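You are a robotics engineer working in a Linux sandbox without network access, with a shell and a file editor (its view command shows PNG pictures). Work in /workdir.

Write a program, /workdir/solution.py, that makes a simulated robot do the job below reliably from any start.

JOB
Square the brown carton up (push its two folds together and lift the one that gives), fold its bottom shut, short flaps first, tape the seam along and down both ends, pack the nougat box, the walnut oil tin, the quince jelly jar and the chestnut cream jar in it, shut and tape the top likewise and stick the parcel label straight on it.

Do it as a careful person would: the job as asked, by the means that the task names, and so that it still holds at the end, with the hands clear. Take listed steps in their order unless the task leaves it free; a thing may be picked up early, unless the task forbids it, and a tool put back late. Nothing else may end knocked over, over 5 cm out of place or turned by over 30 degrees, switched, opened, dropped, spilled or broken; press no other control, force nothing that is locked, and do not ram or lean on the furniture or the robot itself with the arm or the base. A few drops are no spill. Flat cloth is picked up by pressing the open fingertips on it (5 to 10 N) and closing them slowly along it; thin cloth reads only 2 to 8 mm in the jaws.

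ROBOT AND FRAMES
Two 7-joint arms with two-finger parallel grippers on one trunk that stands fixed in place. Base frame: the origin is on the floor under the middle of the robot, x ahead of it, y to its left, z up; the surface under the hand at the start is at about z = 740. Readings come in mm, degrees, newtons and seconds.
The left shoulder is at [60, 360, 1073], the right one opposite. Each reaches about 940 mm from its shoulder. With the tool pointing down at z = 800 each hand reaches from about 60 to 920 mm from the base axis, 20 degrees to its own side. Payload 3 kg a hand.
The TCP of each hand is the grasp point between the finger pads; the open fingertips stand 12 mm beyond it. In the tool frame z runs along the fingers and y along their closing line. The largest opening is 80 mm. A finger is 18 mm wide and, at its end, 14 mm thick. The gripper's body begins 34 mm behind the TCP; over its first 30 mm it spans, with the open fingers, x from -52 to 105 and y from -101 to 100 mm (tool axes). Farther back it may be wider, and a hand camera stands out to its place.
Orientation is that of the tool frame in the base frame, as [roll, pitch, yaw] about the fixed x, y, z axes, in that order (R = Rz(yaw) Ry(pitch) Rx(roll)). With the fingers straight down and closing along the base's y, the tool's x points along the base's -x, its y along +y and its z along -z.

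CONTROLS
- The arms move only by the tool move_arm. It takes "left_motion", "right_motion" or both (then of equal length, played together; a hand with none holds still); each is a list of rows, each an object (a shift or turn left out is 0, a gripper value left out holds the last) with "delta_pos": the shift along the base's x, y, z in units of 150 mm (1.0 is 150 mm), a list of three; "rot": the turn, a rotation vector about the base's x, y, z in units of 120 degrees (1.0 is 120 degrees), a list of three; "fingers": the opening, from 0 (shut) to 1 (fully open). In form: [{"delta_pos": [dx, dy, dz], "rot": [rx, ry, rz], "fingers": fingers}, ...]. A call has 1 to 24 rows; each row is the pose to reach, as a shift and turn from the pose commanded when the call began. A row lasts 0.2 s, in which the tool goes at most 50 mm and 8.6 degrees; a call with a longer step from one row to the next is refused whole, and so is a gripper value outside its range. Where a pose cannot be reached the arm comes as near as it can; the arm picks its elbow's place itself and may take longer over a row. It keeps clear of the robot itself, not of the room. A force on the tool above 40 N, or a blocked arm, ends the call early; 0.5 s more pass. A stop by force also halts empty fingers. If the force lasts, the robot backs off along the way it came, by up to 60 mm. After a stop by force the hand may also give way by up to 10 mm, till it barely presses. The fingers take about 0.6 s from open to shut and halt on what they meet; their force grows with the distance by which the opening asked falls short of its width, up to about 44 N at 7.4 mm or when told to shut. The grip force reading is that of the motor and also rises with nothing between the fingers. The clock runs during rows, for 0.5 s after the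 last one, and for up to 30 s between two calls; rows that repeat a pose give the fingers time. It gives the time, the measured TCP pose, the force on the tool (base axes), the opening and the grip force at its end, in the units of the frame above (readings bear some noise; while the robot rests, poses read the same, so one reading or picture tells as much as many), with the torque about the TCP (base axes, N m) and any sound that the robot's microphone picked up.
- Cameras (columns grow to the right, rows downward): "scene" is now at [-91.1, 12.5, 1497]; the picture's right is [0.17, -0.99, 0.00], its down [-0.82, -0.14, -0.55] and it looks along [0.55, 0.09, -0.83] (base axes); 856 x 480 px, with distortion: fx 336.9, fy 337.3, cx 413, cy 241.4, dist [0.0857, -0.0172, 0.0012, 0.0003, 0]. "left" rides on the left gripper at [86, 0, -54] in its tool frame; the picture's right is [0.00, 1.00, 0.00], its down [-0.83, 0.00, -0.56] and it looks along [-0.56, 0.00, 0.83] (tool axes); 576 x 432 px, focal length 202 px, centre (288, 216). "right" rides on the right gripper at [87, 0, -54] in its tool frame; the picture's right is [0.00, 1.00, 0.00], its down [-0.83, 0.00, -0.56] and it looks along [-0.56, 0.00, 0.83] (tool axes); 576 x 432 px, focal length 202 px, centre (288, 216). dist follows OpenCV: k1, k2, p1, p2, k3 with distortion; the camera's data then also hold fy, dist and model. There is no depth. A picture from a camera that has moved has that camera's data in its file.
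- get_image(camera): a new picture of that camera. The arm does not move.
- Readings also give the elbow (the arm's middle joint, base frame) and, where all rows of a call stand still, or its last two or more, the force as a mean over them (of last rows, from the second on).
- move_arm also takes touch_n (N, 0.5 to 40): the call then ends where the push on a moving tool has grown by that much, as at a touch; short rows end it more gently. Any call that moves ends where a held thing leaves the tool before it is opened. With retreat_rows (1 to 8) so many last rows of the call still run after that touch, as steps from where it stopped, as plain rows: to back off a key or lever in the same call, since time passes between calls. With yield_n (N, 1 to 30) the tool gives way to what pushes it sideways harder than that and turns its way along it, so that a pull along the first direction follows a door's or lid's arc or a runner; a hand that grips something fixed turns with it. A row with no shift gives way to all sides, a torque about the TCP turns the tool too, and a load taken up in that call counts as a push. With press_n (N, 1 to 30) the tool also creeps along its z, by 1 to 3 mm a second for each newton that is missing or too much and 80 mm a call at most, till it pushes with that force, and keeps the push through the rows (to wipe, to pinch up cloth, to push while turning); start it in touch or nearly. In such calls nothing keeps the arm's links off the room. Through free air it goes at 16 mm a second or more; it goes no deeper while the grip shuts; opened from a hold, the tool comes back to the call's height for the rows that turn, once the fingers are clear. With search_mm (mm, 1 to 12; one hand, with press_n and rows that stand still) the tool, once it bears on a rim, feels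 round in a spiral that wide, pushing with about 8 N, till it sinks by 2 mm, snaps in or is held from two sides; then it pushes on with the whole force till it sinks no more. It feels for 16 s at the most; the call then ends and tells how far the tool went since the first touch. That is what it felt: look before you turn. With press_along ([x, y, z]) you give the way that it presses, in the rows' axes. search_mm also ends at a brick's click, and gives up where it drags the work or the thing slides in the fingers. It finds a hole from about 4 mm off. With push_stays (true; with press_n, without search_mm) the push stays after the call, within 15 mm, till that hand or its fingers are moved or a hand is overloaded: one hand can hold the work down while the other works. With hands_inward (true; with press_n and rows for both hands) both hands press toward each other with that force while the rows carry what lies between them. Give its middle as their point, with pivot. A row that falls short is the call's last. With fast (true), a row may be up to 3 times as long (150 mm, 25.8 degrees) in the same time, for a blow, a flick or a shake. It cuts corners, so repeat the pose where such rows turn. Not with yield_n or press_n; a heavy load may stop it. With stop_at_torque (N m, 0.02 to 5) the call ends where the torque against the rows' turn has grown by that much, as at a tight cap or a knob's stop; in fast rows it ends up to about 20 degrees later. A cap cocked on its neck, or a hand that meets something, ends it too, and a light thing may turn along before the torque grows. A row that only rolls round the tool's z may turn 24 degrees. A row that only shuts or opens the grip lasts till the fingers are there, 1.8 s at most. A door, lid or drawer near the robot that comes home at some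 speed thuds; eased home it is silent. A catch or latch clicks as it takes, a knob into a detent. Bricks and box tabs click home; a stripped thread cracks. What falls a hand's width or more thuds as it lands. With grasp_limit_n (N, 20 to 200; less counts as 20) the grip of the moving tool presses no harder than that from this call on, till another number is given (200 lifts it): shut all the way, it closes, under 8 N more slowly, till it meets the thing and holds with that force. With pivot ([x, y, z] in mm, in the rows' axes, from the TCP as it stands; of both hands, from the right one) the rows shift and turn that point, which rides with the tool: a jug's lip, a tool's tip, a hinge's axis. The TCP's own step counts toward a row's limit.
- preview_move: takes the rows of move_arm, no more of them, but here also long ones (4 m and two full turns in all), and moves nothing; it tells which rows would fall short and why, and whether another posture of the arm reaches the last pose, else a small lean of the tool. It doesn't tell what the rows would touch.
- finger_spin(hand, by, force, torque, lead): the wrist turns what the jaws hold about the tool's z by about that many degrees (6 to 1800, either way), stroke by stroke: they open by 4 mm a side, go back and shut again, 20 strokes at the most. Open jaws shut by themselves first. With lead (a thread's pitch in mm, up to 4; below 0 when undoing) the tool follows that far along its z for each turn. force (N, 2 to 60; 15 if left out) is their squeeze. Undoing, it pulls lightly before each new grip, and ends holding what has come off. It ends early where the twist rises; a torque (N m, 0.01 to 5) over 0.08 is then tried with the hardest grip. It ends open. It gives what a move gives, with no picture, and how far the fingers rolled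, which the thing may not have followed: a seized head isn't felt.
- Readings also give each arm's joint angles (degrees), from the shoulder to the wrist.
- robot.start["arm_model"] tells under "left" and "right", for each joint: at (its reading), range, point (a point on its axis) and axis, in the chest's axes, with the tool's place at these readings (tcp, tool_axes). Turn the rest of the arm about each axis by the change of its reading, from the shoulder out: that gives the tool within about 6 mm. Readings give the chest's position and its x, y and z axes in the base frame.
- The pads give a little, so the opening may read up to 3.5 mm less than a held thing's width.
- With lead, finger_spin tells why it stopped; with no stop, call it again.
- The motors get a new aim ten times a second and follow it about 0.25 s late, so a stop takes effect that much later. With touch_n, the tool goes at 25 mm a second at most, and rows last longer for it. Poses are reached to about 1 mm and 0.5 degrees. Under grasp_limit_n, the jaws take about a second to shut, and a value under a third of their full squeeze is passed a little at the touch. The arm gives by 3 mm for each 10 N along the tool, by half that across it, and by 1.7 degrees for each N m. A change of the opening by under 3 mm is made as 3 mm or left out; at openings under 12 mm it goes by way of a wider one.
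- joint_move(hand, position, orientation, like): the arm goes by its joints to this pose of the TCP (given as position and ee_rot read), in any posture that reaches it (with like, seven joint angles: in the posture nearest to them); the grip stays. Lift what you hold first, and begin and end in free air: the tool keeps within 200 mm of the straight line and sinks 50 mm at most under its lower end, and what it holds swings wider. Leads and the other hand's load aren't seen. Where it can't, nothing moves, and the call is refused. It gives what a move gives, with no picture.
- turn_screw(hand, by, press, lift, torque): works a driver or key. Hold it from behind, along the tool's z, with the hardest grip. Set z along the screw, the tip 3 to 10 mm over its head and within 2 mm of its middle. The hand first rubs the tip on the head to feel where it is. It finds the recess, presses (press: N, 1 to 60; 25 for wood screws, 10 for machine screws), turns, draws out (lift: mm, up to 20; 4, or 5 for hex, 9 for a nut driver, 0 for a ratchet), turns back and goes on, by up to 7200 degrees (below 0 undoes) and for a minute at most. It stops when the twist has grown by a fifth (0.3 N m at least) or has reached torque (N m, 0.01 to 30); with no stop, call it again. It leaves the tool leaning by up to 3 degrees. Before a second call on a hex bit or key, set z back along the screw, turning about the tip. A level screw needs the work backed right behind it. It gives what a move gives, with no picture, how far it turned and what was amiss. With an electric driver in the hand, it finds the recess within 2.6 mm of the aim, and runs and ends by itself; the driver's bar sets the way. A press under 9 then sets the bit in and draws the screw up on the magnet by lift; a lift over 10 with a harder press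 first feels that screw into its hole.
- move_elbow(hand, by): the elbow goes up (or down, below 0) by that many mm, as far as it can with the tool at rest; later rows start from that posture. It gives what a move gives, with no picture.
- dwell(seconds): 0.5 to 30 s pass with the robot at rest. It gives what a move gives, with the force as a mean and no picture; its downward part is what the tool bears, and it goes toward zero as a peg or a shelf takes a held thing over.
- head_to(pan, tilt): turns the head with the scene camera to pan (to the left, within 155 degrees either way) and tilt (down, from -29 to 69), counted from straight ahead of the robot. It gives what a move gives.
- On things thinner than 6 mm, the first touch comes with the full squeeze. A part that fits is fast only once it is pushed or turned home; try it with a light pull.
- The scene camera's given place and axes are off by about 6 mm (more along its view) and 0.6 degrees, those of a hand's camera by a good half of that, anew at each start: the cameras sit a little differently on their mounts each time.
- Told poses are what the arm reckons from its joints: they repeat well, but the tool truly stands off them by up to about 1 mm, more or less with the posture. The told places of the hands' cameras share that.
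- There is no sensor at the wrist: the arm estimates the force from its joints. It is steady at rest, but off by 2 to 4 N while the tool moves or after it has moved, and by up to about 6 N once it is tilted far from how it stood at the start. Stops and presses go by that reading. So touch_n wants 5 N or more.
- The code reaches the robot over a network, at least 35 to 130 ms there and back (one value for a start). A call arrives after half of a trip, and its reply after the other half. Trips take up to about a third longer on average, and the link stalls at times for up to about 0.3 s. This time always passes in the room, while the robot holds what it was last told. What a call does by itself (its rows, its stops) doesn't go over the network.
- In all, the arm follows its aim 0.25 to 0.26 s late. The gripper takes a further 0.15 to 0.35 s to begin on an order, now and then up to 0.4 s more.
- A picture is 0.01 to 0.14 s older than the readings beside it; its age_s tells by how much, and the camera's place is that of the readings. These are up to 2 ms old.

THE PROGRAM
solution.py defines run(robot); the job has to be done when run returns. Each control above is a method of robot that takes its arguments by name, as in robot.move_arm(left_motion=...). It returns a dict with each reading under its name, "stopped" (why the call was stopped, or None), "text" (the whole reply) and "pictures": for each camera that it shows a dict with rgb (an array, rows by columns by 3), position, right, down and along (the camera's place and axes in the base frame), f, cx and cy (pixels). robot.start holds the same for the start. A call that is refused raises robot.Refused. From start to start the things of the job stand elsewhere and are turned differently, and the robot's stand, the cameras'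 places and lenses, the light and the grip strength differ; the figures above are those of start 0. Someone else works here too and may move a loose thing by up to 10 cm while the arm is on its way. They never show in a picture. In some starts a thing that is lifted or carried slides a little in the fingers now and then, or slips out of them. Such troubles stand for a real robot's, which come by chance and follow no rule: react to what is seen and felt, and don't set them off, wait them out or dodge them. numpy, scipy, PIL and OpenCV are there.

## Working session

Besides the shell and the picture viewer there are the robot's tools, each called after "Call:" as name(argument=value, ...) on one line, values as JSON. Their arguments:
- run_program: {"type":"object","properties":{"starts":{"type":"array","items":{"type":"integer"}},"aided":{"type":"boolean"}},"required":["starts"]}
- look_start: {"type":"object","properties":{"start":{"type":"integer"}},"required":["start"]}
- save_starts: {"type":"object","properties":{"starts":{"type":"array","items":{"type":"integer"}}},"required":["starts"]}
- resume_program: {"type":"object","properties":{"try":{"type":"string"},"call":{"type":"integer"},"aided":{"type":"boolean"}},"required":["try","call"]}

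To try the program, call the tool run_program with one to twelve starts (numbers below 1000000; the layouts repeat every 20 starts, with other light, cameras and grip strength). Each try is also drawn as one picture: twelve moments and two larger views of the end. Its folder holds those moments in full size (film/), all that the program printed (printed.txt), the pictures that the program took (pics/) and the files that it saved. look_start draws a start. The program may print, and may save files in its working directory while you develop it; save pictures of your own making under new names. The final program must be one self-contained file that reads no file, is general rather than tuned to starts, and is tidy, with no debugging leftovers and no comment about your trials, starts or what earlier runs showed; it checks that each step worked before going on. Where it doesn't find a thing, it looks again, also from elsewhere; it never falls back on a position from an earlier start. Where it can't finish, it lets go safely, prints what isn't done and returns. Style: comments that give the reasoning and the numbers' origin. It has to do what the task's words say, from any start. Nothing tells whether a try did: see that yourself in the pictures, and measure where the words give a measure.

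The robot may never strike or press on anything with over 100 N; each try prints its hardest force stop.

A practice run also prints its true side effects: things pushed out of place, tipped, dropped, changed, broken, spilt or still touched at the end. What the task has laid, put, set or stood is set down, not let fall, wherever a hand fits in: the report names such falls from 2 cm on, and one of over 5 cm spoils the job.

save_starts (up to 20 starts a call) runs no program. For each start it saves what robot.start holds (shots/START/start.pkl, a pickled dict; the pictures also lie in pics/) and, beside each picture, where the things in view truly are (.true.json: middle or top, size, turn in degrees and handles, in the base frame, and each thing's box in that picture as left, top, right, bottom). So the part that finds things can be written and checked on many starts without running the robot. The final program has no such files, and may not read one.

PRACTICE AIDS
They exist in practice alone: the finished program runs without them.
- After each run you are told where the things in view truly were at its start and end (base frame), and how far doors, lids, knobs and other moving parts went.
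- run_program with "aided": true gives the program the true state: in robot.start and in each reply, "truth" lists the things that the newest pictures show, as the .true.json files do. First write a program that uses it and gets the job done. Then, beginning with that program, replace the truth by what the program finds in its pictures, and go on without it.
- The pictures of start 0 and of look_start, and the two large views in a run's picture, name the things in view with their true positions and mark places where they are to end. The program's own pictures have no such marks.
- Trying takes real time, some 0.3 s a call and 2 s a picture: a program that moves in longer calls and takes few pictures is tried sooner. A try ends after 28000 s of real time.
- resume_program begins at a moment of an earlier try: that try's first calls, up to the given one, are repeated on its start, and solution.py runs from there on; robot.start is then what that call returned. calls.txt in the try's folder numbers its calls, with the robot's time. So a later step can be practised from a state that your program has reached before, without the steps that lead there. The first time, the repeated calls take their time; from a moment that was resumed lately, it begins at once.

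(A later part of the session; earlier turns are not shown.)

```bash
cd /workdir && cat src/d_job.py | sed -n 1,420p
```

```text
# --------------------------------------------------------------------------------------------------------- job

# Grips on the tape gun, as the hand's pose in the gun's axes. All take the handle's front end, near the weight.
GUN_GRIPS = [(vec(-35, -17, 32), R) for R in (frame(-Z, -X), frame(-Z, X), turn(Y, -25) @ frame(-Z, X))]
WORK_GRIP = GUN_GRIPS[-1]
ROLLER = vec(141.5, -49.5, 29)                              # the middle of its roller, whose radius is 12
TAB = 46                                                    # the leaflet shows the tape half way down the end walls

# How each good is packed: its place (along u, v and up), the camera's side there, the hand's lean from that side,
# and how far from the middle and how deep the fingers take it. The hand (202 by 157 mm) only fits
# into the carton, or over its rim, in these ways. The short flaps make the floor 4 mm higher at the ends.
Packing = namedtuple('Packing', 'slot camera lean offset depth')
PACKING = {
    NOUGAT: Packing(vec(0, -30, 5), Y, 12, 22, 14),
    TIN: Packing(vec(0, 46.5, 5), Y, 15, 0, 32),
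    QUINCE: Packing(vec(-55, 0, 9), X, 0, 0, 12),
    CHESTNUT: Packing(vec(55, 0, 9), -X, 0, 0, 12),
}
# Opening and force. The thin box gives by 3 mm under the gentlest grip; the upturned gun has to swing in the fingers.
SQUEEZE = {(NOUGAT, 0): (41, 20), (GUN, 1): (0, 22)}
TABLE_TOP = Block((0, 0, TABLE / 2), (4000, 4000, TABLE))
CIRCLE = np.vstack([drum(0, 0, 140, [0]), drum(0, 0, 210, [120])])  # the room in which the carton and the fingers turn
FOOTING = drum(0, 0, 105, [0])                              # this much of it has to be table
STILL = np.zeros(3), np.eye(3)
EDGE = (-9, 0, 12)                                          # the fingertips' edge away from the camera


def swings(a, b):
    """Ways from one pose to another with the wrist turning either way round."""
    middle = between(a, b, 0.5)
    return [[a, middle, b], [a, (middle[0], turn(Z, 180) @ middle[1]), b]]


def on_gun(stand, grip):
    """The hand's pose for a grip on the gun that lies at a stand (foot, yaw)."""
    return compose((stand[0], turn(Z, stand[1])), grip)


def roll_of(gun):
    """The middle of the gun's tape roll."""
    return gun.centre + gun.axes @ vec(37, 10, 0)


def load_points(block, grip, opening=30):
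    """The hand and what it holds, in tool axes."""
    return np.vstack([hand_points(opening), (block.points(30) - grip[0]) @ grip[1]])


class Job:
    def __init__(self, robot):
        self.rig = Rig(robot)
        self.eyes, self.things = Eyes(self.rig), self.rig.things
        self.carton = self.station = self.gun_home = self.gun_stand = self.pick = None
        self.expected, self.attempt = [], 0
        self.released = {}                                  # where a good has just left the fingers
        self.gun_tries = iter(range(45))                    # for the whole job, so that a gun that is gone ends it

    # ------------------------------------------------------------------------------------------ ways of working

    def achieve(self, what, done, action, tries=3):
        """Acts on the carton and looks at it until it is as it should be."""
        for self.attempt in range(tries):
            if done(self.carton):
                return
            self.expected = []                              # the action says how it may leave the carton
            note('ACT', what, action.__name__, '#%d' % self.rig.robot.n)
            try:
                action(self.carton)
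            except Trouble as trouble:
                print(f'While trying to {what}: {trouble}')
                note('TROUBLE', what, trouble)
                self.expected *= not isinstance(trouble, Cramped)
                self.back_off()
            self.carton = self.eyes.carton(*self.expected, self.carton)
            if GUN in self.eyes.lost or not self.gun_at(self.gun_stand, 50):
                with suppress(Trouble):
                    self.move_gun([self.gun_stand])
                self.carton = self.eyes.carton(self.carton)
            tr(self.rig)
        if not done(self.carton):
            raise Trouble(f'could not {what}')

    def back_off(self):
        """Lets go and draws the hands back along their fingers, then up and aside."""
        rig = self.rig
        for hand in HANDS:
            if rig.aim[hand][0][2] < CLEAR - 5:
                with suppress(Trouble):
                    rig.grip(hand, min(80, rig.width(hand) + 12))
                    rig.slide(hand, -40 * rig.aim[hand][1][:, 2], step=10)
        for way_out, hand in product((rig.rise, rig.park, rig.park), HANDS):      # one may wait for the other
            with suppress(Trouble):
                way_out(hand)

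    def best(self, options, enough=10, least=0):
        """The first option (hand, ..., its way or both hands' ways) that is followed with ease, else the easiest."""
        eases = []
        for option in options:
            ways = option[-1] if isinstance(option[-1], dict) else {option[0]: option[-1]}
            eases.append((self.rig.ease(**ways), option))
            if eases[-1][0] >= enough:
                break
        ease, option = max(eases, key=lambda pair: pair[0], default=(0, None))
        note('  best', len(eases), round(ease))
        if ease <= least:
            raise Cramped('neither arm finds a way')
        return option

    def free_place(self, wish, cloud, footing, but=(), also=()):
        """The place near a wish at which a cloud of points is clear of all things and others are on the table.

        The arms' reach is wide but shallow, so it rather gives way sideways.
        """
        spots = Plan(level(wish), (300, 400), 10).points.reshape(-1, 3)
        spots = spots[self.eyes.table.distance(spots[:, None] + footing).max(1) < 0]
        blocks = [thing for name, thing in self.things.items() if name not in but] + list(also)
        for spot in spots[np.argsort(np.linalg.norm((spots - level(wish)) * (3, 1, 0), axis=1))]:
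            if all(block.distance(cloud + spot).min() > 8 for block in blocks):
                return spot
        return None

    def take(self, name, choose):
        """Grips a thing. choose gives (hand, opening, way) for it; the way begins with the grip."""
        rig, eyes, stance = self.rig, self.eyes, self.things[name].stance

        def seen_from(hand, pose):
            rig.move(**{hand: pose})
            return eyes.spot(name, [eyes.view(hand)], self.things[name].foot) and self.things[name].stance == stance

        for _ in range(4):
            before = self.things[name]
            hand, opening, way = choose(before)
            over = shifted(way[0], Z * 70 + (before.foot - level(way[0][0])) * (stance > 0))
            rig.prepare(fingers=opening, but=name, **{hand: [over] + way})
            if not any(seen_from(hand, shifted(over, Z * up)) for up in ((130, 60) if stance else (0, 130))):
                break
            thing = self.things[name]                       # someone may have moved it meanwhile
            twist = wrap(thing.yaw - before.yaw, 360 if name == GUN or stance else 180)
            twist *= len(STANCES[name][stance].yaws) > 1    # an upright jar is the same all round
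            if max(distance(thing.foot, before.foot), abs(twist)) < (15 if stance else 7):
                self.pick = thing.foot + turn(Z, twist) @ (way[0][0] - before.foot), turn(Z, twist) @ way[0][1]
                rig.move(step=15, wary=True, **{hand: [shifted(self.pick, Z * 50), self.pick]})
                width = rig.grip(hand, *SQUEEZE.get((name, stance), (0, 200)))
                if not 15 < width < opening - 3 or rig.squeeze(hand) < 5:
                    break
                note('  took', name, rig.width(hand), rig.squeeze(hand), rig.force(hand).round())
                return hand, opening, [self.pick] + way[1:]
        eyes.lost.add(name)
        raise Trouble(f'the {name} is not where it seemed to be')

    def look_again(self, name, hand, pose):
        """Makes sure from close by that a thing has not been moved or misjudged."""
        before = self.things[name]
        self.rig.move(**{hand: pose})
        self.eyes.spot(name, [self.eyes.view(hand)], before.foot)
        if distance(self.things[name].foot, before.foot) > 12 or self.things[name].stance != before.stance:
            raise Trouble(f'the {name} is not as it seemed')

    def grips(self, name, thing, packing, camera=-X):
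        """Grips on a good, as (opening, pose): first those with the most room and the camera on the given side."""
        size, found = 2 * KINDS[name].body.half, []
        angles = {NOUGAT: (0, 180), TIN: (0, 180, 90, 270)}.get(name, range(0, 360, 30))
        for angle in () if thing.stance else angles:
            along = heading(thing.yaw + angle)
            pose = (thing.foot + along * packing.offset + Z * (size[2] - packing.depth + 12),
                    leaning(along, -along, packing.lean))
            for slack in (22, 12):
                opening = size[int(angle % 180 == 0)] + slack
                room = self.rig.room([shifted(pose, Z * 200), pose], hand_points(opening), name, [self.carton.block()])
                if room > 2:
                    edgewise = name == TIN and angle % 180 > 0
                    found.append((min(room, 8) + slack / 2 + 2 * along @ camera - 6 * edgewise, opening, pose))
                    break
        return [grip[1:] for grip in sorted(found, key=lambda grip: -grip[0])]

    def carry(self, name, choose):
        """Takes a good along a way whose last poses lead straight down to its place, and lets go there."""
        rig = self.rig
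        hand, _, way = self.take(name, choose)
        width, thing = rig.width(hand), self.things[name]

        def check_hold():
            if abs(rig.width(hand) - width) > 4 or rig.squeeze(hand) < 5:
                self.things[name] = self.released[name] = KINDS[name].body.put(rig.aim[hand][0], thing.yaw)
                self.eyes.lost.add(name)
                raise Trouble(f'the {name} has slipped from the fingers')

        try:
            rig.move(step=10, **{hand: at_height(way[0], min(way[0][0][2] + 40, way[1][0][2]))})
            rig.move(step=30, **{hand: way[1:-2]})
            rig.move(step=10, **{hand: way[-2]})
            rig.move(step=4, **{hand: way[-1]})
        except Trouble:                                     # if it is still in the hand, it goes back to where it stood
            check_hold()
            here = rig.aim[hand][0]
            detours = [distance(a, here) + distance(here, b) - distance(a, b) for (a, _), (b, _) in zip(way, way[1:])]
            rig.move(step=25, **{hand: way[max(np.argmin(detours), 1):0:-1]})
            rig.move(step=8, **{hand: way[0]})
            raise
        note('  carried', name, rig.force(hand).round(), KNOWN.get(name, {}).get('foot_top_z'))
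        check_hold()
        centre, axes = compose(compose(way[-1], inverse(way[0])), (thing.centre, thing.axes))
        self.things[name] = self.released[name] = KINDS[name].body.put(centre, bearing(axes[:, 0]))
        self.eyes.lost.discard(name)
        rig.grip(hand, width + 14)
        rig.move(step=15, **{hand: [way[-2], shifted(way[-2], Z * 60)]})

    # ------------------------------------------------------------------------------------------------ making room

    def survey(self):
        """Finds everything and takes the gun out of the way."""
        self.carton = self.eyes.survey()
        self.gun_home = self.things[GUN]
        self.choose_station()
        self.gun_stand = self.move_gun(self.gun_stands()[:4])

    def choose_station(self):
        """The place where the carton is worked on has room for it lying flat and for the hands at their widest."""
        flat, lying = Carton(-Y * HALF_SHORT, -90, lying=True, skew=2), Carton((0, 0), -90, lying=True, shut_below=True)
        poses = self.rolling_way(lying, lying.but(lying=False), 'left', 45)[::2]
        poses += self.rolling_way(Carton((0, 0), -90, lying=False), lying, 'left', 45)[::2]
        poses += [self.left_stop(flat, a, -15) for a in (2, 60, 75, 92)]
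        shape = np.vstack([hand_points(80, 30), drum(0, 0, 55, (-130, -200))])            # with the wrist
        hands = np.vstack([shape @ R.T + p - Z * TABLE for p, R in poses])
        cloud = np.vstack([flat.block().points(25) - Z * TABLE, hands + Y * 8, CIRCLE])
        self.station = self.free_place(vec(500, -180), cloud, FOOTING, but=[GUN])
        if self.station is None or self.station[1] < -290:  # so far right, the left arm would be at full stretch
            self.station = self.free_place(vec(500, -180), cloud, FOOTING, but=[GUN, *GOODS])
        if self.station is None:
            raise Trouble('there is no room on the table')
        note('station', self.station, 'table', self.eyes.table.foot)
        for name in GOODS * 2:
            if name in self.things and self.things[name].distance(cloud + self.station).min() < 5:
                with suppress(Trouble):
                    self.set_aside(name, self.things[name].foot, cloud + self.station)
                self.back_off()
                self.eyes.find(name, self.eyes.overview(self.things[name].foot, 200))

    def set_aside(self, name, wish, keep_free):
        """Moves a good or, if it is hemmed in, a neighbour of it."""
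        foot = self.things[name].foot
        around = np.vstack([keep_free, Block(foot, (170, 170, 20)).points(25)])
        gaps = {good: distance(self.things[good].foot, foot) for good in GOODS if good in self.things}
        for good in sorted((good for good in gaps if gaps[good] < 200), key=gaps.get):
            with suppress(Cramped):
                return self.move_good(good, *((wish, keep_free) if good == name else (self.things[good].foot, around)))
        raise Cramped(f'the {name} is hemmed in')

    def move_good(self, name, wish, keep_free):
        """Moves a good as near to a wish as it can stand clear of some points, with room round it for the hand."""
        rig, body, carton = self.rig, KINDS[name].body, self.carton.block()
        upright = PACKING[name]._replace(lean=0, offset=0, depth=23 if name == TIN else 12)
        others = [thing for other, thing in self.things.items() if other != name] + [carton]

        def moves(thing):
            spots = Plan(level(wish), (300, 400), 20).points.reshape(-1, 3)
            for spot in spots[np.argsort(np.linalg.norm(spots - level(wish), axis=1))]:
                moved = body.put(spot, thing.yaw)
                if (self.eyes.table.distance(spot) < -60 and distance(spot, thing.foot) > 20 and spot[0] < 680
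                        and abs(spot[1] - self.station[1]) > 200          # else the carton would come to hide it
                        and min(other.distance(moved.points(15)).min() for other in others) > 35
                        and moved.distance(keep_free).min() > 20
                        and all(self.grips(name, body.put(spot + 6 * heading(a), thing.yaw), PACKING[name])
                                for a in (0, 120, 240))):
                    yield spot - thing.foot

        def lifts(thing):
            top = thing.axes[:, 2]
            if thing.stance:    # a toppled jar is stood up on the way; at these leans the hand clears the table
                grips = [(74, (thing.centre + top * 10, leaning(top * side, top, lean)))
                         for side, lean in ((-1, 50), (1, 30))]
                turns = [turn(Z, a) @ turn(np.cross(top, Z), 93) for a in (0, 70, -70, 140, -140)]
            else:
                grips = self.grips(name, thing, upright)[:4] or self.grips(name, thing, upright._replace(lean=-35))
                turns = [np.eye(3)]
            for by, R, (opening, grip), hand in product(islice(moves(thing), 3), turns, grips, HANDS):
                end = compose((thing.foot + by + Z * body.half[2], R), shifted(grip, -thing.centre))
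                low = not thing.stance and rig.room([grip, end], load_points(thing, grip), name, [carton]) > 5
                way = [shifted(between(grip, end, share), Z * (15 if low else 100)) for share in (0, 0.5, 1)]
                if rig.room([grip] + way + [end], hand_points(opening), name, [carton]) > 3:
                    yield hand, opening, [grip] + way + [shifted(end, Z * 14), end]

        rig.park(*HANDS)
        try:
            note('  aside', name)
            self.carry(name, lambda thing: self.best(lifts(thing)))
        except Cramped:
            if name != NOUGAT:                              # a taller thing would topple
                raise
            thing = self.things[name]
            self.slide_away(name, thing.foot + Z * 2 * body.half[2], moves(thing), 6)

    def slide_away(self, name, top, moves, newtons):
        """Where there is no room for the fingers beside a thing, their tips press on its top and slide it away."""
        rig, thing, carton = self.rig, self.things[name], [self.carton.block()]
        holds = [leaning(heading(angle)) for angle in (180, 135, 225, 90, 270)]
        holds += [leaning(out, out, 40) for out in (self.carton.u, -self.carton.u, -self.carton.v)]  # off a wall

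        def room(by):
            return rig.room([STILL, shifted(STILL, by)], thing.points(15), name, carton)

        def options():
            for by in moves:
                if room(by) > min(4, room(0 * by) - 1):
                    for R, hand in product(holds, HANDS):
                        way = [place(top + step, R, tip(R)) for step in (Z * 150, Z * 8, Z * 8 + by)]
                        if rig.room(way, hand_points(0), name, carton) > 3:
                            yield hand, by, way

        hand, by, way = self.best(islice(options(), 30))
        note('  slide', by)
        rig.prepare(fingers=0, but=name, **{hand: way})
        self.look_again(name, hand, way[0])
        rig.move(step=15, wary=True, **{hand: way[1]})
        if rig.feel(hand, -Z, newtons, 21):
            rig.slide(hand, by, step=8)
            self.things[name] = STANCES[name][thing.stance].body.put(thing.foot + by, thing.yaw, thing.stance)
        rig.slide(hand, Z * 60, step=15)
        rig.rise(hand)

    def gun_stands(self):
        """Places (foot, yaw) for the gun beside the station, with its head towards the robot, as it is taken up."""
        wish, stands = self.station - X * 40 - Y * 450, []
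        for width, yaw in product((720, 660), (195, 170, 180, 220, 145)):     # the hands' room beside the flat carton
            cloud = KINDS[GUN].body.points(25) @ turn(Z, yaw).T
            bench = Block(self.station - Y * 30, (330, width, 300))
            foot = self.free_place(wish, cloud, cloud * 0.9, but=[GUN], also=[bench])
            if foot is not None and self.rig.ease(right=[on_gun((foot, yaw), WORK_GRIP)]) > 8:
                stands.append((foot, yaw))
        return sorted(stands, key=lambda stand: stand[0][0] > wish[0] + 60)   # far out, a slip takes it out of reach

    def gun_at(self, stand, slack):
        gun = self.things[GUN]
        return not gun.stance and distance(gun.foot, stand[0]) < slack and abs(wrap(gun.yaw - stand[1])) < slack / 2.5

    def move_gun(self, stands):
        """Brings the gun to the first of these stands that it can be taken to, and gives that stand."""
        rig, eyes = self.rig, self.eyes
        if not stands:
            raise Trouble('there is no place for the tape gun')
        for _ in self.gun_tries:
            rig.park('left')
            foot = eyes.find(GUN, [eyes.view('right'), eyes.view('scene')]).foot
            for stand in stands:
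                if self.gun_at(stand, 25):
                    eyes.lost.discard(GUN)
                    return stand
            with self.gun_mishaps():
                rig.park('left')                            # it may have helped with the search
                if GUN in eyes.lost and (close := eyes.glance('right', level(foot - X * 60, 1020), -X)):
                    eyes.spot(GUN, close, foot)
                try:
                    if self.things[GUN].stance > 1:
                        self.topple_gun()
                    elif self.things[GUN].stance:
                        self.turn_gun_over(stands)
                    else:
                        self.carry_gun(stands)
                except Cramped:
                    if self.pick:
                        raise
                    self.drag_gun(stands)
        raise Trouble('could not move the tape gun')

    @contextmanager
    def gun_mishaps(self):
        """After a mishap, a gun that is still in the hand goes back where it was taken from."""
        rig, self.pick = self.rig, None
        try:
            yield
        except Trouble as trouble:
            print(f'While working with the tape gun: {trouble}')
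            note('TROUBLE gun', trouble)
            if self.pick:
                self.eyes.lost.add(GUN)
                with suppress(Trouble):
                    if 15 < rig.width('right') < 30 and rig.squeeze('right') > 5:
                        if distance(rig.aim['right'][0], self.pick[0]) > 30:
                            rig.prepare(loaded=True, but=GUN, right=[self.pick])
                        self.set_gun_down(self.pick)
            self.back_off()

    def room_at_gun(self, way, opening=60):
        """True if the hand can come down on the start of a way near the gun and follow it."""
        way = [shifted(way[0], Z * 250)] + way
        return bool(self.rig.room(way, hand_points(opening), GUN, [self.carton.block()]) > 2)

    def carry_gun(self, stands):
        """Level and as low as things allow."""
        rig = self.rig

        def options(gun, lift):
            for grip, stand in product(GUN_GRIPS, stands):
                start, end = on_gun((gun.foot, gun.yaw), grip), on_gun(stand, grip)
                for way in swings(shifted(start, Z * lift), shifted(end, Z * lift)) * self.room_at_gun([start]):
                    if rig.room(way, load_points(KINDS[GUN].body, grip), GUN, [self.carton.block()]) > 8:
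                        yield 'right', 60, [start] + way + [end, at_height(end, 1000)]

        def lowest(gun):
            with suppress(Cramped):
                return self.best(options(gun, 30), least=2)
            return self.best(options(gun, 130))

        way = self.take(GUN, lowest)[2]
        rig.move(right=way[1], step=12)
        rig.move(right=way[2:4], step=25, swing=6)
        self.set_gun_down(way[4])

    def set_gun_down(self, pose):
        rig = self.rig
        rig.move(right=shifted(pose, Z * 30), step=20)
        with suppress(Trouble):                             # if it has sagged in the fingers, it touches down early
            rig.move(right=shifted(pose, Z), step=5, wary=True)
        rig.grip('right', 60)
        rig.slide('right', Z * 70, step=20)
        rig.rise('right')

    def turn_gun_over(self, stands):
        """Lifted by its tail, the upturned gun swings in the fingers till it hangs; it is laid down the other way.
```

```bash
cd /workdir && sed -n 420,800p src/d_job.py
```

```text
        """Lifted by its tail, the upturned gun swings in the fingers till it hangs; it is laid down the other way.

        Friction holds it 20 degrees short of plumb, so the hand tips from one side to the other on the way.
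        """
        rig = self.rig

        def arc(stand, side, camera):                       # the fingers are 291 mm from the roller's front
            return [on_gun(stand, (vec(153 - 291 * cosd(a) + 27 * sind(a), 17 * side, 291 * sind(a) + 30 * cosd(a)),
                                   leaning(X * camera, -X, a / 3))) for a in range(0, 81, 10)]

        def places():
            yield from stands
            for yaw in (90, 0, 135, 45):                    # any free place will do for now
                cloud = KINDS[GUN].body.points(25) @ turn(Z, yaw).T
                foot = self.free_place(vec(520, stands[0][0][1]), cloud * 1.2, cloud, [GUN], [self.carton.block()])
                if foot is not None:
                    yield foot, yaw

        def options(gun):
            for lift, stand, camera in product((30, 130), places(), (-1, 1)):
                up, down = arc((gun.foot, gun.yaw), 1, camera), arc(stand, -1, -camera)[::-1]
                for way in swings(shifted(up[-1], Z * lift), shifted(down[0], Z * lift)) * self.room_at_gun(up):
                    if rig.room([(p, np.eye(3)) for p, _ in way], drum(0, 0, 90, (-290, -200, -100, 0)), GUN,
                                [self.carton.block()]) > 0:
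                        yield 'right', 60, up + way + down

        way = self.take(GUN, lambda gun: self.best(options(gun)))[2]
        self.pick = None                                    # there is no way back
        rig.move(right=way[1:12], step=12, swing=5)
        gun_note(rig, 'hanging')
        rig.move(right=way[12:-1], step=10)
        gun_note(rig, 'laid')
        self.set_gun_down(way[-1])
        gun_note(rig, 'down')

    def topple_gun(self):
        """The gun that stands on edge is taken by the top of its roll and tipped over; if there is room, hub upward.

        It falls by itself from 26 degrees on. The hand leans towards the tail, away from the raised roller.
        """
        rig, gun, carton = self.rig, self.things[GUN], [self.carton.block()]
        tail, hub, roll = -heading(gun.yaw), gun.axes[:, 2], roll_of(gun)

        def options():
            """Where it is hemmed in, it is first drawn ahead, or back from the side to which it will fall."""
            for push, ahead, back in product((-hub, hub), (0, 70, 140, 210), (0, 70, 130)):
                by, edge = -tail * ahead - push * back, level(roll) + push * 27
                fallen = KINDS[GUN].body.put(gun.foot + by + push * 80, gun.yaw)
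                if (self.eyes.table.distance(np.array([fallen.centre, roll + by])).max() > -80
                        or rig.room([STILL], np.vstack([fallen.points(30), gun.points(30) + by]), GUN, carton) < -10):
                    continue
                for R in (leaning(tail, tail, 28), leaning(-tail, tail, 28), leaning(tail, tail, 15)):
                    grip = roll - 38 * R[:, 2]
                    way = [(grip, R), (grip + Z * 3, R)]
                    way += [compose((edge + by + Z * 3, turn(np.cross(Z, push), a)), (grip - edge, R))
                            for a in range(0, 43, 7)]
                    way.append(shifted(way[-1], -70 * way[-1][1][:, 2]))
                    if self.room_at_gun(way, 80):
                        yield 'right', way

        way = self.best(options(), 5, least=2)[1]
        rig.prepare(fingers=80, but=GUN, right=way)
        rig.move(right=shifted(way[0], Z * 90))
        rig.move(right=way[0], step=15, wary=True)
        if not 45 < rig.grip('right', 0) < 65:
            raise Trouble('the tape gun is not where it seemed to be')
        rig.move(right=way[1:-1], step=10, swing=4)
        gun_note(rig, 'tipped')
        rig.grip('right', 80)
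        rig.move(right=way[-1], step=6)
        rig.rise('right')

    def drag_gun(self, stands):
        """Slides the gun out into the open, and rather towards a stand."""
        gun = self.things[GUN]

        def merit(by):
            room = self.rig.room([shifted(STILL, by)], gun.points(30), GUN, [self.carton.block()])
            inside = 50 - self.eyes.table.distance(gun.points() + by).max()
            return min(room, inside, 90) - distance(gun.foot + by, stands[0][0]) / 10

        # On edge, it would roll away under a push along it.
        angles = [a for a in range(0, 360, 30) if gun.stance < 2 or abs(sind(a)) > 0.7]
        moves = sorted((heading(gun.yaw + a) * far for a in angles for far in (70, 140)), key=merit, reverse=True)
        self.slide_away(GUN, roll_of(gun) + Z * (54 if gun.stance > 1 else 25), moves[:12], 10)

    def drag(self, carton):
        """Two spread fingertips press the lying carton flat and take it to the station; it turns late, when clear."""
        rig, goal = self.rig, carton.but(foot=self.station - Y * HALF_SHORT, yaw=-90, skew=2)
        self.expected = [goal, goal.but(skew=20, foot=goal.foot + Y * 5)]
        flat = level(carton.wall('front')[0]) + carton.u * HALF_SHORT
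        press = [place(flat + carton.u * 150 * (cosd(a) - 1) + Z * (13 + 150 * sind(a)), leaning(-carton.v))
                 for a in np.linspace(max(carton.skew, 2), 2, 6)]
        way = [place(flat + s * (goal.foot - flat) + Z * 18, leaning(-heading(carton.yaw + 90 + s * s * (
            goal.yaw - carton.yaw)))) for s in np.linspace(0, 1, 7)]
        rig.prepare(fingers=80, right=press + way)
        rig.move(right=shifted(press[0], Z * 30))
        rig.move(right=press, step=8)
        down = rig.feel('right', -Z, 9, 18) or 18
        rig.move(right=[shifted(pose, -Z * down) for pose in way[1:]], step=10, swing=3)
        rig.slide('right', Z * 30 + Y * 3, step=5)
        rig.slide('right', Z * 40 + Y * 15, step=10)

    # --------------------------------------------------------------------------------------------- squaring up

    def square_up(self):
        """Opens the lying carton and stands it on its top flaps."""
        def go_on(carton):
            astray = distance(level(carton.wall('front')[0]), self.station) > 25 or abs(carton.yaw + 90) > 6
            if astray and carton.skew < 8 and self.attempt < 3:
                return self.drag(carton)
            try:
                if carton.skew > 65:
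                    return self.roll(carton)
                return self.prise(carton) if carton.skew < 8 else self.crank(carton)
            except Cramped:
                self.choose_station()
                return self.drag(carton)

        self.achieve('square the carton up', lambda c: not c.lying, go_on, tries=12)

    @staticmethod
    def left_stop(carton, angle, push):
        """The left fingers' side against the left fold. As the wall there rises they lean away, and then climb it."""
        lean, up = np.interp(angle, [30, 60, 85], [0, 27, 42]), np.interp(angle, [60, 85], [0, 30])
        fold = level(carton.wall('front')[0] - carton.u * HALF_LONG)
        return place(fold + carton.u * (push + up * cosd(angle)) + Z * (1 + 18 * sind(lean) + up * sind(angle)),
                     leaning(-carton.u, -carton.u, lean), EDGE)

    def prise(self, carton):
        """Pushes the folds together and lifts the right one along its arc, which leaves the carton ajar."""
        rig, u = self.rig, carton.u
        self.expected = [carton.but(skew=19, foot=carton.foot - u * 4)]
        hinge = carton.wall('front')[0] + u * HALF_LONG

        def poses(angles, push=None):
            ways = {'left': [], 'right': []}
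            for a in angles:                                # 11 mm too far is 30 N, which starts the right fold
                k = push or np.interp(a, [6, 10, 14, 20, 30, 45], [11 + self.attempt / 2, 8, 5, 3, 1, 0])
                fold = hinge + 150 * (u * cosd(a) + Z * sind(a)) + CARD * (u * sind(a) - Z * cosd(a))
                ways['left'].append(self.left_stop(carton, min(a, 52), k))
                ways['right'].append(place(fold - u * k, leaning(u, u, -3), (-9, 0, np.interp(a, [2, 6], [8.5, 6]))))
            return ways

        beside, arc = poses([2], -15), poses([2, 6, 10, 14, 20, 30, 40, 50, 58])
        rig.prepare(fingers=0, **{hand: beside[hand] + arc[hand] for hand in HANDS})
        rig.move(**{hand: shifted(beside[hand][0], Z * 40) for hand in HANDS})
        rig.move(step=12, **beside)
        rig.move(step=3, **poses([2]))
        note('  pushed', rig.force('left').round(), rig.force('right').round())
        rig.move(step=4, swing=3, **arc)
        tr(rig, 'top')
        rig.move(step=6, swing=3, **poses([50, 40, 30, 20, 12], -1))     # eased back, or it would jump
        rig.move(step=15, left=shifted(rig.aim['left'], Z * 30 - u * 10),
                 right=shifted(rig.aim['right'], Z * 30 + u * 20))

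    def crank(self, carton):
        """Takes the raised fold between the open fingers and swings it well past upright, as it springs back."""
        rig, u = self.rig, carton.u
        front = carton.wall('front')[0]
        self.expected = [carton.but(skew=a, foot=front + u * HALF_SHORT * cosd(a)) for a in (77, 45, 13)]

        def notch(a, gap=None):
            """One finger lies outside the fold, the other so far above the upper wall (below 0 it presses)."""
            gap = np.interp(a, [72, 88, 100, 130], [1, -5.5, -5, -2.5]) if gap is None else gap
            lean = np.interp(a, [10, 30, 110, 150], [20, 25, 25, 10])
            out, up = 150 * cosd(a), 150 * sind(a)
            z = up + CARD + gap - 45 * sind(lean)
            corners = [(out + CARD * sind(a), up - CARD * cosd(a)), (out, up + CARD)]
            touches = [x - (height - z) * sind(lean) / cosd(lean) for x, height in corners if height > z]
            if a > 30 and z < corners[0][1]:
                touches.append(out + ((z - up) * cosd(a) + CARD) / sind(a))
            R = leaning(-carton.v, u, lean)
            return place(front + u * (HALF_LONG + max(touches)) + Z * z, R, (0, 22.5 * np.sign(R[:, 1] @ u), 12))

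        first = max(10, min(carton.skew - 3, 60))
        rise, over = np.r_[first, np.arange(first + 3, 92, 4), 92], [notch(a) for a in np.linspace(94, 131, 15)]
        right, left = [notch(a) for a in rise], [self.left_stop(carton, max(a, 60), -1 - 2.5 * (a > 70)) for a in rise]
        start = shifted(right[0], u * 4)
        rig.prepare(fingers=0, right=[start] + right + over, left=left[:1] + left + left[-1:] * 15)
        rig.grip('right', 45)
        rig.move(left=shifted(left[0], Z * 40 - u * 12), right=shifted(start, Z * 50))
        rig.move(left=shifted(left[0], -u * 12), right=start, step=6)
        rig.move(left=left[0], step=4)
        rig.move(left=left, right=right, step=4, swing=3)
        tr(rig, 'at 92')
        rig.slide('left', -u * 10, step=1.5)                # past upright the right finger alone pins the carton down
        tr(rig, 'free')
        rig.slide('left', Z * 60 - u * 15)
        rig.rise('left')
        rig.move(right=over, step=4)
        tr(rig, 'at 131')
        rig.move(right=[notch(a, -3.5) for a in np.linspace(129, 80, 22)], step=5)
        rig.move(right=[notch(80, 4)] + [notch(a, 4) for a in range(78, 65, -2)], step=1.5)
        rig.slide('right', u * 20 + Z * 80, step=8)

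    # -------------------------------------------------------------------------------------------------- folding

    def fold(self):
        """Shuts the upper flaps, short ones first. Left alone, they spring back to about 55 and 40 degrees."""
        def long_ones_in(c):
            return min(c.flap('front'), c.flap('back')) > 25

        self.achieve('fold the short flaps', lambda c: long_ones_in(c) or min(c.flap('left'), c.flap('right')) > 42,
                     self.fold_short)
        self.achieve('fold the long flaps', long_ones_in, self.fold_long)

    def fold_short(self, carton):
        """The fingertips press on a flap's free edge and take it along its arc, past level."""
        rig, R = self.rig, leaning(-carton.v, carton.v, 20)
        self.expected = [carton.but(skew=90, flaps=np.where([0, 1, 0, 1], 56, carton.flaps))]
        arcs = [[place(carton.on_flap(side, a, 76) - 3 * carton.wall(side)[2], R, EDGE)
                 for a in np.linspace(carton.flap(side), 110, 23)]
                for side in ('right', 'left') if carton.flap(side) < 48]
        high = carton.middle[2] + 210
        rig.park('left')
        rig.prepare(fingers=0, right=sum(arcs, []))
        for arc in arcs:
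            rig.move(right=[at_height(arc[0], high), shifted(arc[0], Z * 20)])
            rig.move(right=shifted(arc[0], Z * 6), step=5)
            down = (rig.feel('right', -Z, 5, 13) or 9) - 6
            note('  edge', down)
            arc = [shifted(pose, -Z * down * max(0, 1 - k / 8)) for k, pose in enumerate(arc)]
            rig.move(right=arc[1:], step=4)
            rig.move(right=arc[:9:-1] + [at_height(arc[10], high)], step=12)
            tr(rig, 'short')

    def fold_long(self, carton):
        """The open right hand holds both short flaps down till the front flap covers them; then the back one."""
        rig, u, v = self.rig, carton.u, carton.v
        self.expected = [carton.but(flaps=[42, 86, 42, 86])]
        R = leaning(-v, v, 20)
        rolled = turn(v, -14) @ R                           # one short flap after the other, so that they don't meet

        def on_left_flap(angle):
            return place(carton.on_flap('left', angle, 76, 0) + Z * CARD * sind(angle) + v * 2 - u * 9, rolled,
                         (-9, 54 * np.sign(rolled[:, 1] @ -u), 12))

        def sweep(side, end, aside):
            """Fingers that lean out over a corner wedge the flap's edge inward, then press it down."""
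            out = carton.wall(side)[2]
            R = leaning(unit(out + u * end), unit(out + u * end), 33)
            spot = tip(R, 0, -out - 2 * Z)
            way = [place(carton.on_flap(side, a, 74) + u * end * 88, R, spot * (0, 1, 1))
                   for a in np.linspace(min(carton.flap(side), 30) - 5, 45, 8)]
            way += [place(carton.on_flap(side, a, np.interp(a, [55, 90], [67, 60])) + u * end * 88, R, spot)
                    for a in (55, 65, 75, 85, 90)]
            return [shifted(way[0], u * end * aside + Z * 60), shifted(way[0], Z * 20 + out * 10)] + way + [
                shifted(way[-1], -Z * 2)]

        hold = [on_left_flap(a) for a in (54, 62, 70)] + [place(carton.middle + v * 2 + Z * 50.5, R, EDGE)]
        front, back = sweep('front', -1, 200), sweep('back', 1, 50)
        rig.park('left')
        rig.prepare(fingers=80, right=hold)
        rig.move(right=shifted(hold[0], Z * 25))
        rig.move(right=hold, step=5, swing=3)
        tr(rig, 'held')
        rig.prepare(fingers=0, left=front[:11])
        rig.move(left=front[:2])
        rig.move(left=front[2:11], step=5)
        rig.slide('right', Z * 100 + v * 30, step=15)
        rig.move(left=front[11:], step=4)
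        rig.slide('right', u * 150 + Z * 50)
        rig.prepare(fingers=0, right=back)
        rig.move(right=back[:2])
        rig.move(right=back[2:], step=5)
        tr(rig, 'shut')
        rig.move(left=front[:8:-1], right=back[:8:-1], step=8)
        rig.move(left=[shifted(front[9], Z * 40), front[0]], right=[shifted(back[9], Z * 40), back[0]])

    # --------------------------------------------------------------------------------------------------- taping

    def shift(self, carton, foot, yaw):
        """One stroke that turns the standing carton between the open hands towards a yaw.

        Before and after, they push it towards a place, across the walls that they touch. The left hand is at ease
        on walls that face between 70 and 160 degrees, so a half turn takes three strokes.
        """
        rig, wanted = self.rig, yaw - carton.yaw
        facing = [(wrap(carton.yaw + 90 * k), half) for k, half in enumerate((113.5, 78.5) * 2)]
        by, normal, half = max(((np.clip(a + wanted, 70, 160) - a, a, half) for a, half in facing if 62 < a < 168),
                               key=lambda stroke: stroke[0] * np.sign(wanted))
        normals = np.array([heading(normal), heading(normal + by)])
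        before, after = normals * np.linalg.solve(normals @ normals.T + 0.02 * np.eye(2),
                                                  normals @ (foot - carton.foot))[:, None]
        turns = round((carton.yaw + by + 60) / 180)         # the walls are named anew as the back comes to the front
        self.expected = [carton.but(foot=carton.foot + before + after, yaw=carton.yaw + by - 180 * turns,
                                    flaps=np.roll(carton.flaps, 2 * turns))]
        note('  stroke', carton.foot, carton.yaw, by, normal)

        def stroke(start, camera):
            def at(share, gap, moved):
                out = heading(start + by * share)
                R = leaning(out * camera, out, 10)
                return place(carton.top - Z * 32 + moved + out * (half + gap), R, tip(R, 0, -out))

            return ([at(0, 20, Z * 80), at(0, 20, 0), at(0, -1.5, 0)]
                    + [at(share, -1.5, before) for share in np.linspace(0, 1, 7)]
                    + [at(1, gap, before + after + Z * up) for gap, up in ((-1.5, 0), (14, 0), (14, 80))])

        # Once the top is shut, the right hand's camera may also stand in over it.
        options = [{'left': stroke(normal, 1), 'right': stroke(normal + 180, camera)}
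                   for camera in ((-1, 1) if carton.shut_above else (1,))]
        ways, = self.best((ways,) for ways in options if rig.room(ways['right'], hand_points(80)) > 3)
        rig.prepare(fingers=80, **ways)
        rig.move_in_legs(ways, {1: 45, 2: 12, 3: 4, 4: 10, 7: 10, 10: 10, 11: 10, 13: 20}, swing=4)

    @staticmethod
    def roller_at(carton, grip, out, up, tilt=35):
        """The hand that holds the roller so far right of the seam's middle and above it, the gun tilted back."""
        axes = turn(carton.v, tilt) @ np.column_stack([-Z, carton.u, -carton.v])
        return compose(place(carton.top + carton.u * out + Z * up, axes, ROLLER), grip)

    def taping_ways(self, carton, stand):
        """Ways from a grip on the gun to the carton's end, as low as things allow, and on along the strip."""
        pick, load = on_gun(stand, WORK_GRIP), load_points(KINDS[GUN].body, WORK_GRIP)
        strip = [self.roller_at(carton, WORK_GRIP, *spot) for spot in (
            (190, 0), (150, -TAB), (126, -TAB), (126, 12), (110, 12, 15), (-25, 12, 15), (-5, 112, 25), (180, 70),
            (190, 0))]
        for lift in (40, 120, 250) * int(self.rig.room(strip, load, GUN) > 0):
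            for lead in swings(shifted(pick, Z * lift), strip[0]):
                if self.rig.room(lead, load, GUN, [carton.block(), TABLE_TOP]) > 5:
                    yield 'right', 60, [pick] + lead + strip[1:] + lead[1::-1] + [pick]

    def tape(self):
        """Two strips that overlap in the middle; each runs up an end wall and along the seam."""
        # The right arm, so near its own shoulder, needs the seam turned a little to the left.
        also = [self.gun_home] if self.carton.shut_below else []
        x = self.carton.foot[0]
        foot = self.free_place(vec(x, np.interp(x, [380, 460], [-100, -170])), CIRCLE, FOOTING * 0.9, also=also)
        foot = self.carton.foot if foot is None else foot
        self.rig.park('left')
        _, yaw, self.gun_stand, _ = self.best(
            ('right', yaw, stand, way) for stand in [self.gun_stand] + self.gun_stands() for yaw in (-60, -50, -70, -40)
            for _, _, way in self.taping_ways(self.carton.but(foot=(x, foot[1]), yaw=yaw), stand))
        note('tape at', foot, yaw, self.gun_stand)
        if not self.gun_at(self.gun_stand, 50):
            self.move_gun([self.gun_stand])

        def go_on(carton):
            eyes, top, u, v = self.eyes, carton.top, carton.u, carton.v
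            if strips and not eyes.taped(eyes.views, top - u * 45, top - u * 105, v):
                return self.shift(carton, foot, yaw - 180)
            if abs(carton.yaw - yaw) > 6:
                return self.shift(carton, foot, yaw)
            if not any(self.taping_ways(carton, self.gun_stand)):         # it has strayed too near to something
                return self.shift(carton, foot, yaw + 45)   # turning it aside and back brings it to its place
            self.lay_strip(carton)
            if GUN in eyes.lost:                            # it may lie where the hand goes next
                self.move_gun([self.gun_stand])
            edge = top + u * (HALF_LONG + CARD)
            near, far = eyes.glance('right', edge + u * 60 + Z * 95, u), eyes.overview(carton.foot)
            beside = near + [view for view in far if view.name == 'right']            # only these see the end wall
            if eyes.taped(near + far, top, edge - u * 8, v) and eyes.taped(beside, edge - Z * 8, edge - Z * 42, v):
                strips.append(carton)
                self.carton = carton.but(shut_above=True)

        strips = []
        self.achieve('tape the seam', lambda c: len(strips) == 2, go_on, tries=15)

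    def hold_shut(self, carton):
        """The open left hand presses both long flaps down at the left end, one after the other."""
        rig, u, v = self.rig, carton.u, carton.v
        R, spot = leaning(u, -u, 25), carton.top - u * 80
        rolled = turn(u, 14) @ R
        way = [place(spot + v * (78 - 76 * sind(a) + CARD * cosd(a)) + Z * (76 * cosd(a) + up), rolled,
                     (-9, 40 * np.sign(rolled[:, 1] @ v), 12)) for a, up in ((28, 21), (28, -16), (46, -12))]
        way += [place(spot + Z * 25, R, EDGE), place(spot, R, EDGE)]
        rig.prepare(fingers=80, left=way)
        rig.move(left=way[0])
        rig.move(left=way[1:], step=5, swing=3)
        rig.slide('left', -Z * 7, step=2)                   # the arm gives: this is about 12 N
        tr(rig, 'hold')

    def lay_strip(self, carton):
        rig, u = self.rig, carton.u
        if GUN in self.eyes.lost:
            raise Cramped('the tape gun is not at hand')
        self.expected = [carton.but(shut_above=True)]
        rig.park('right')
        self.hold_shut(carton)
```

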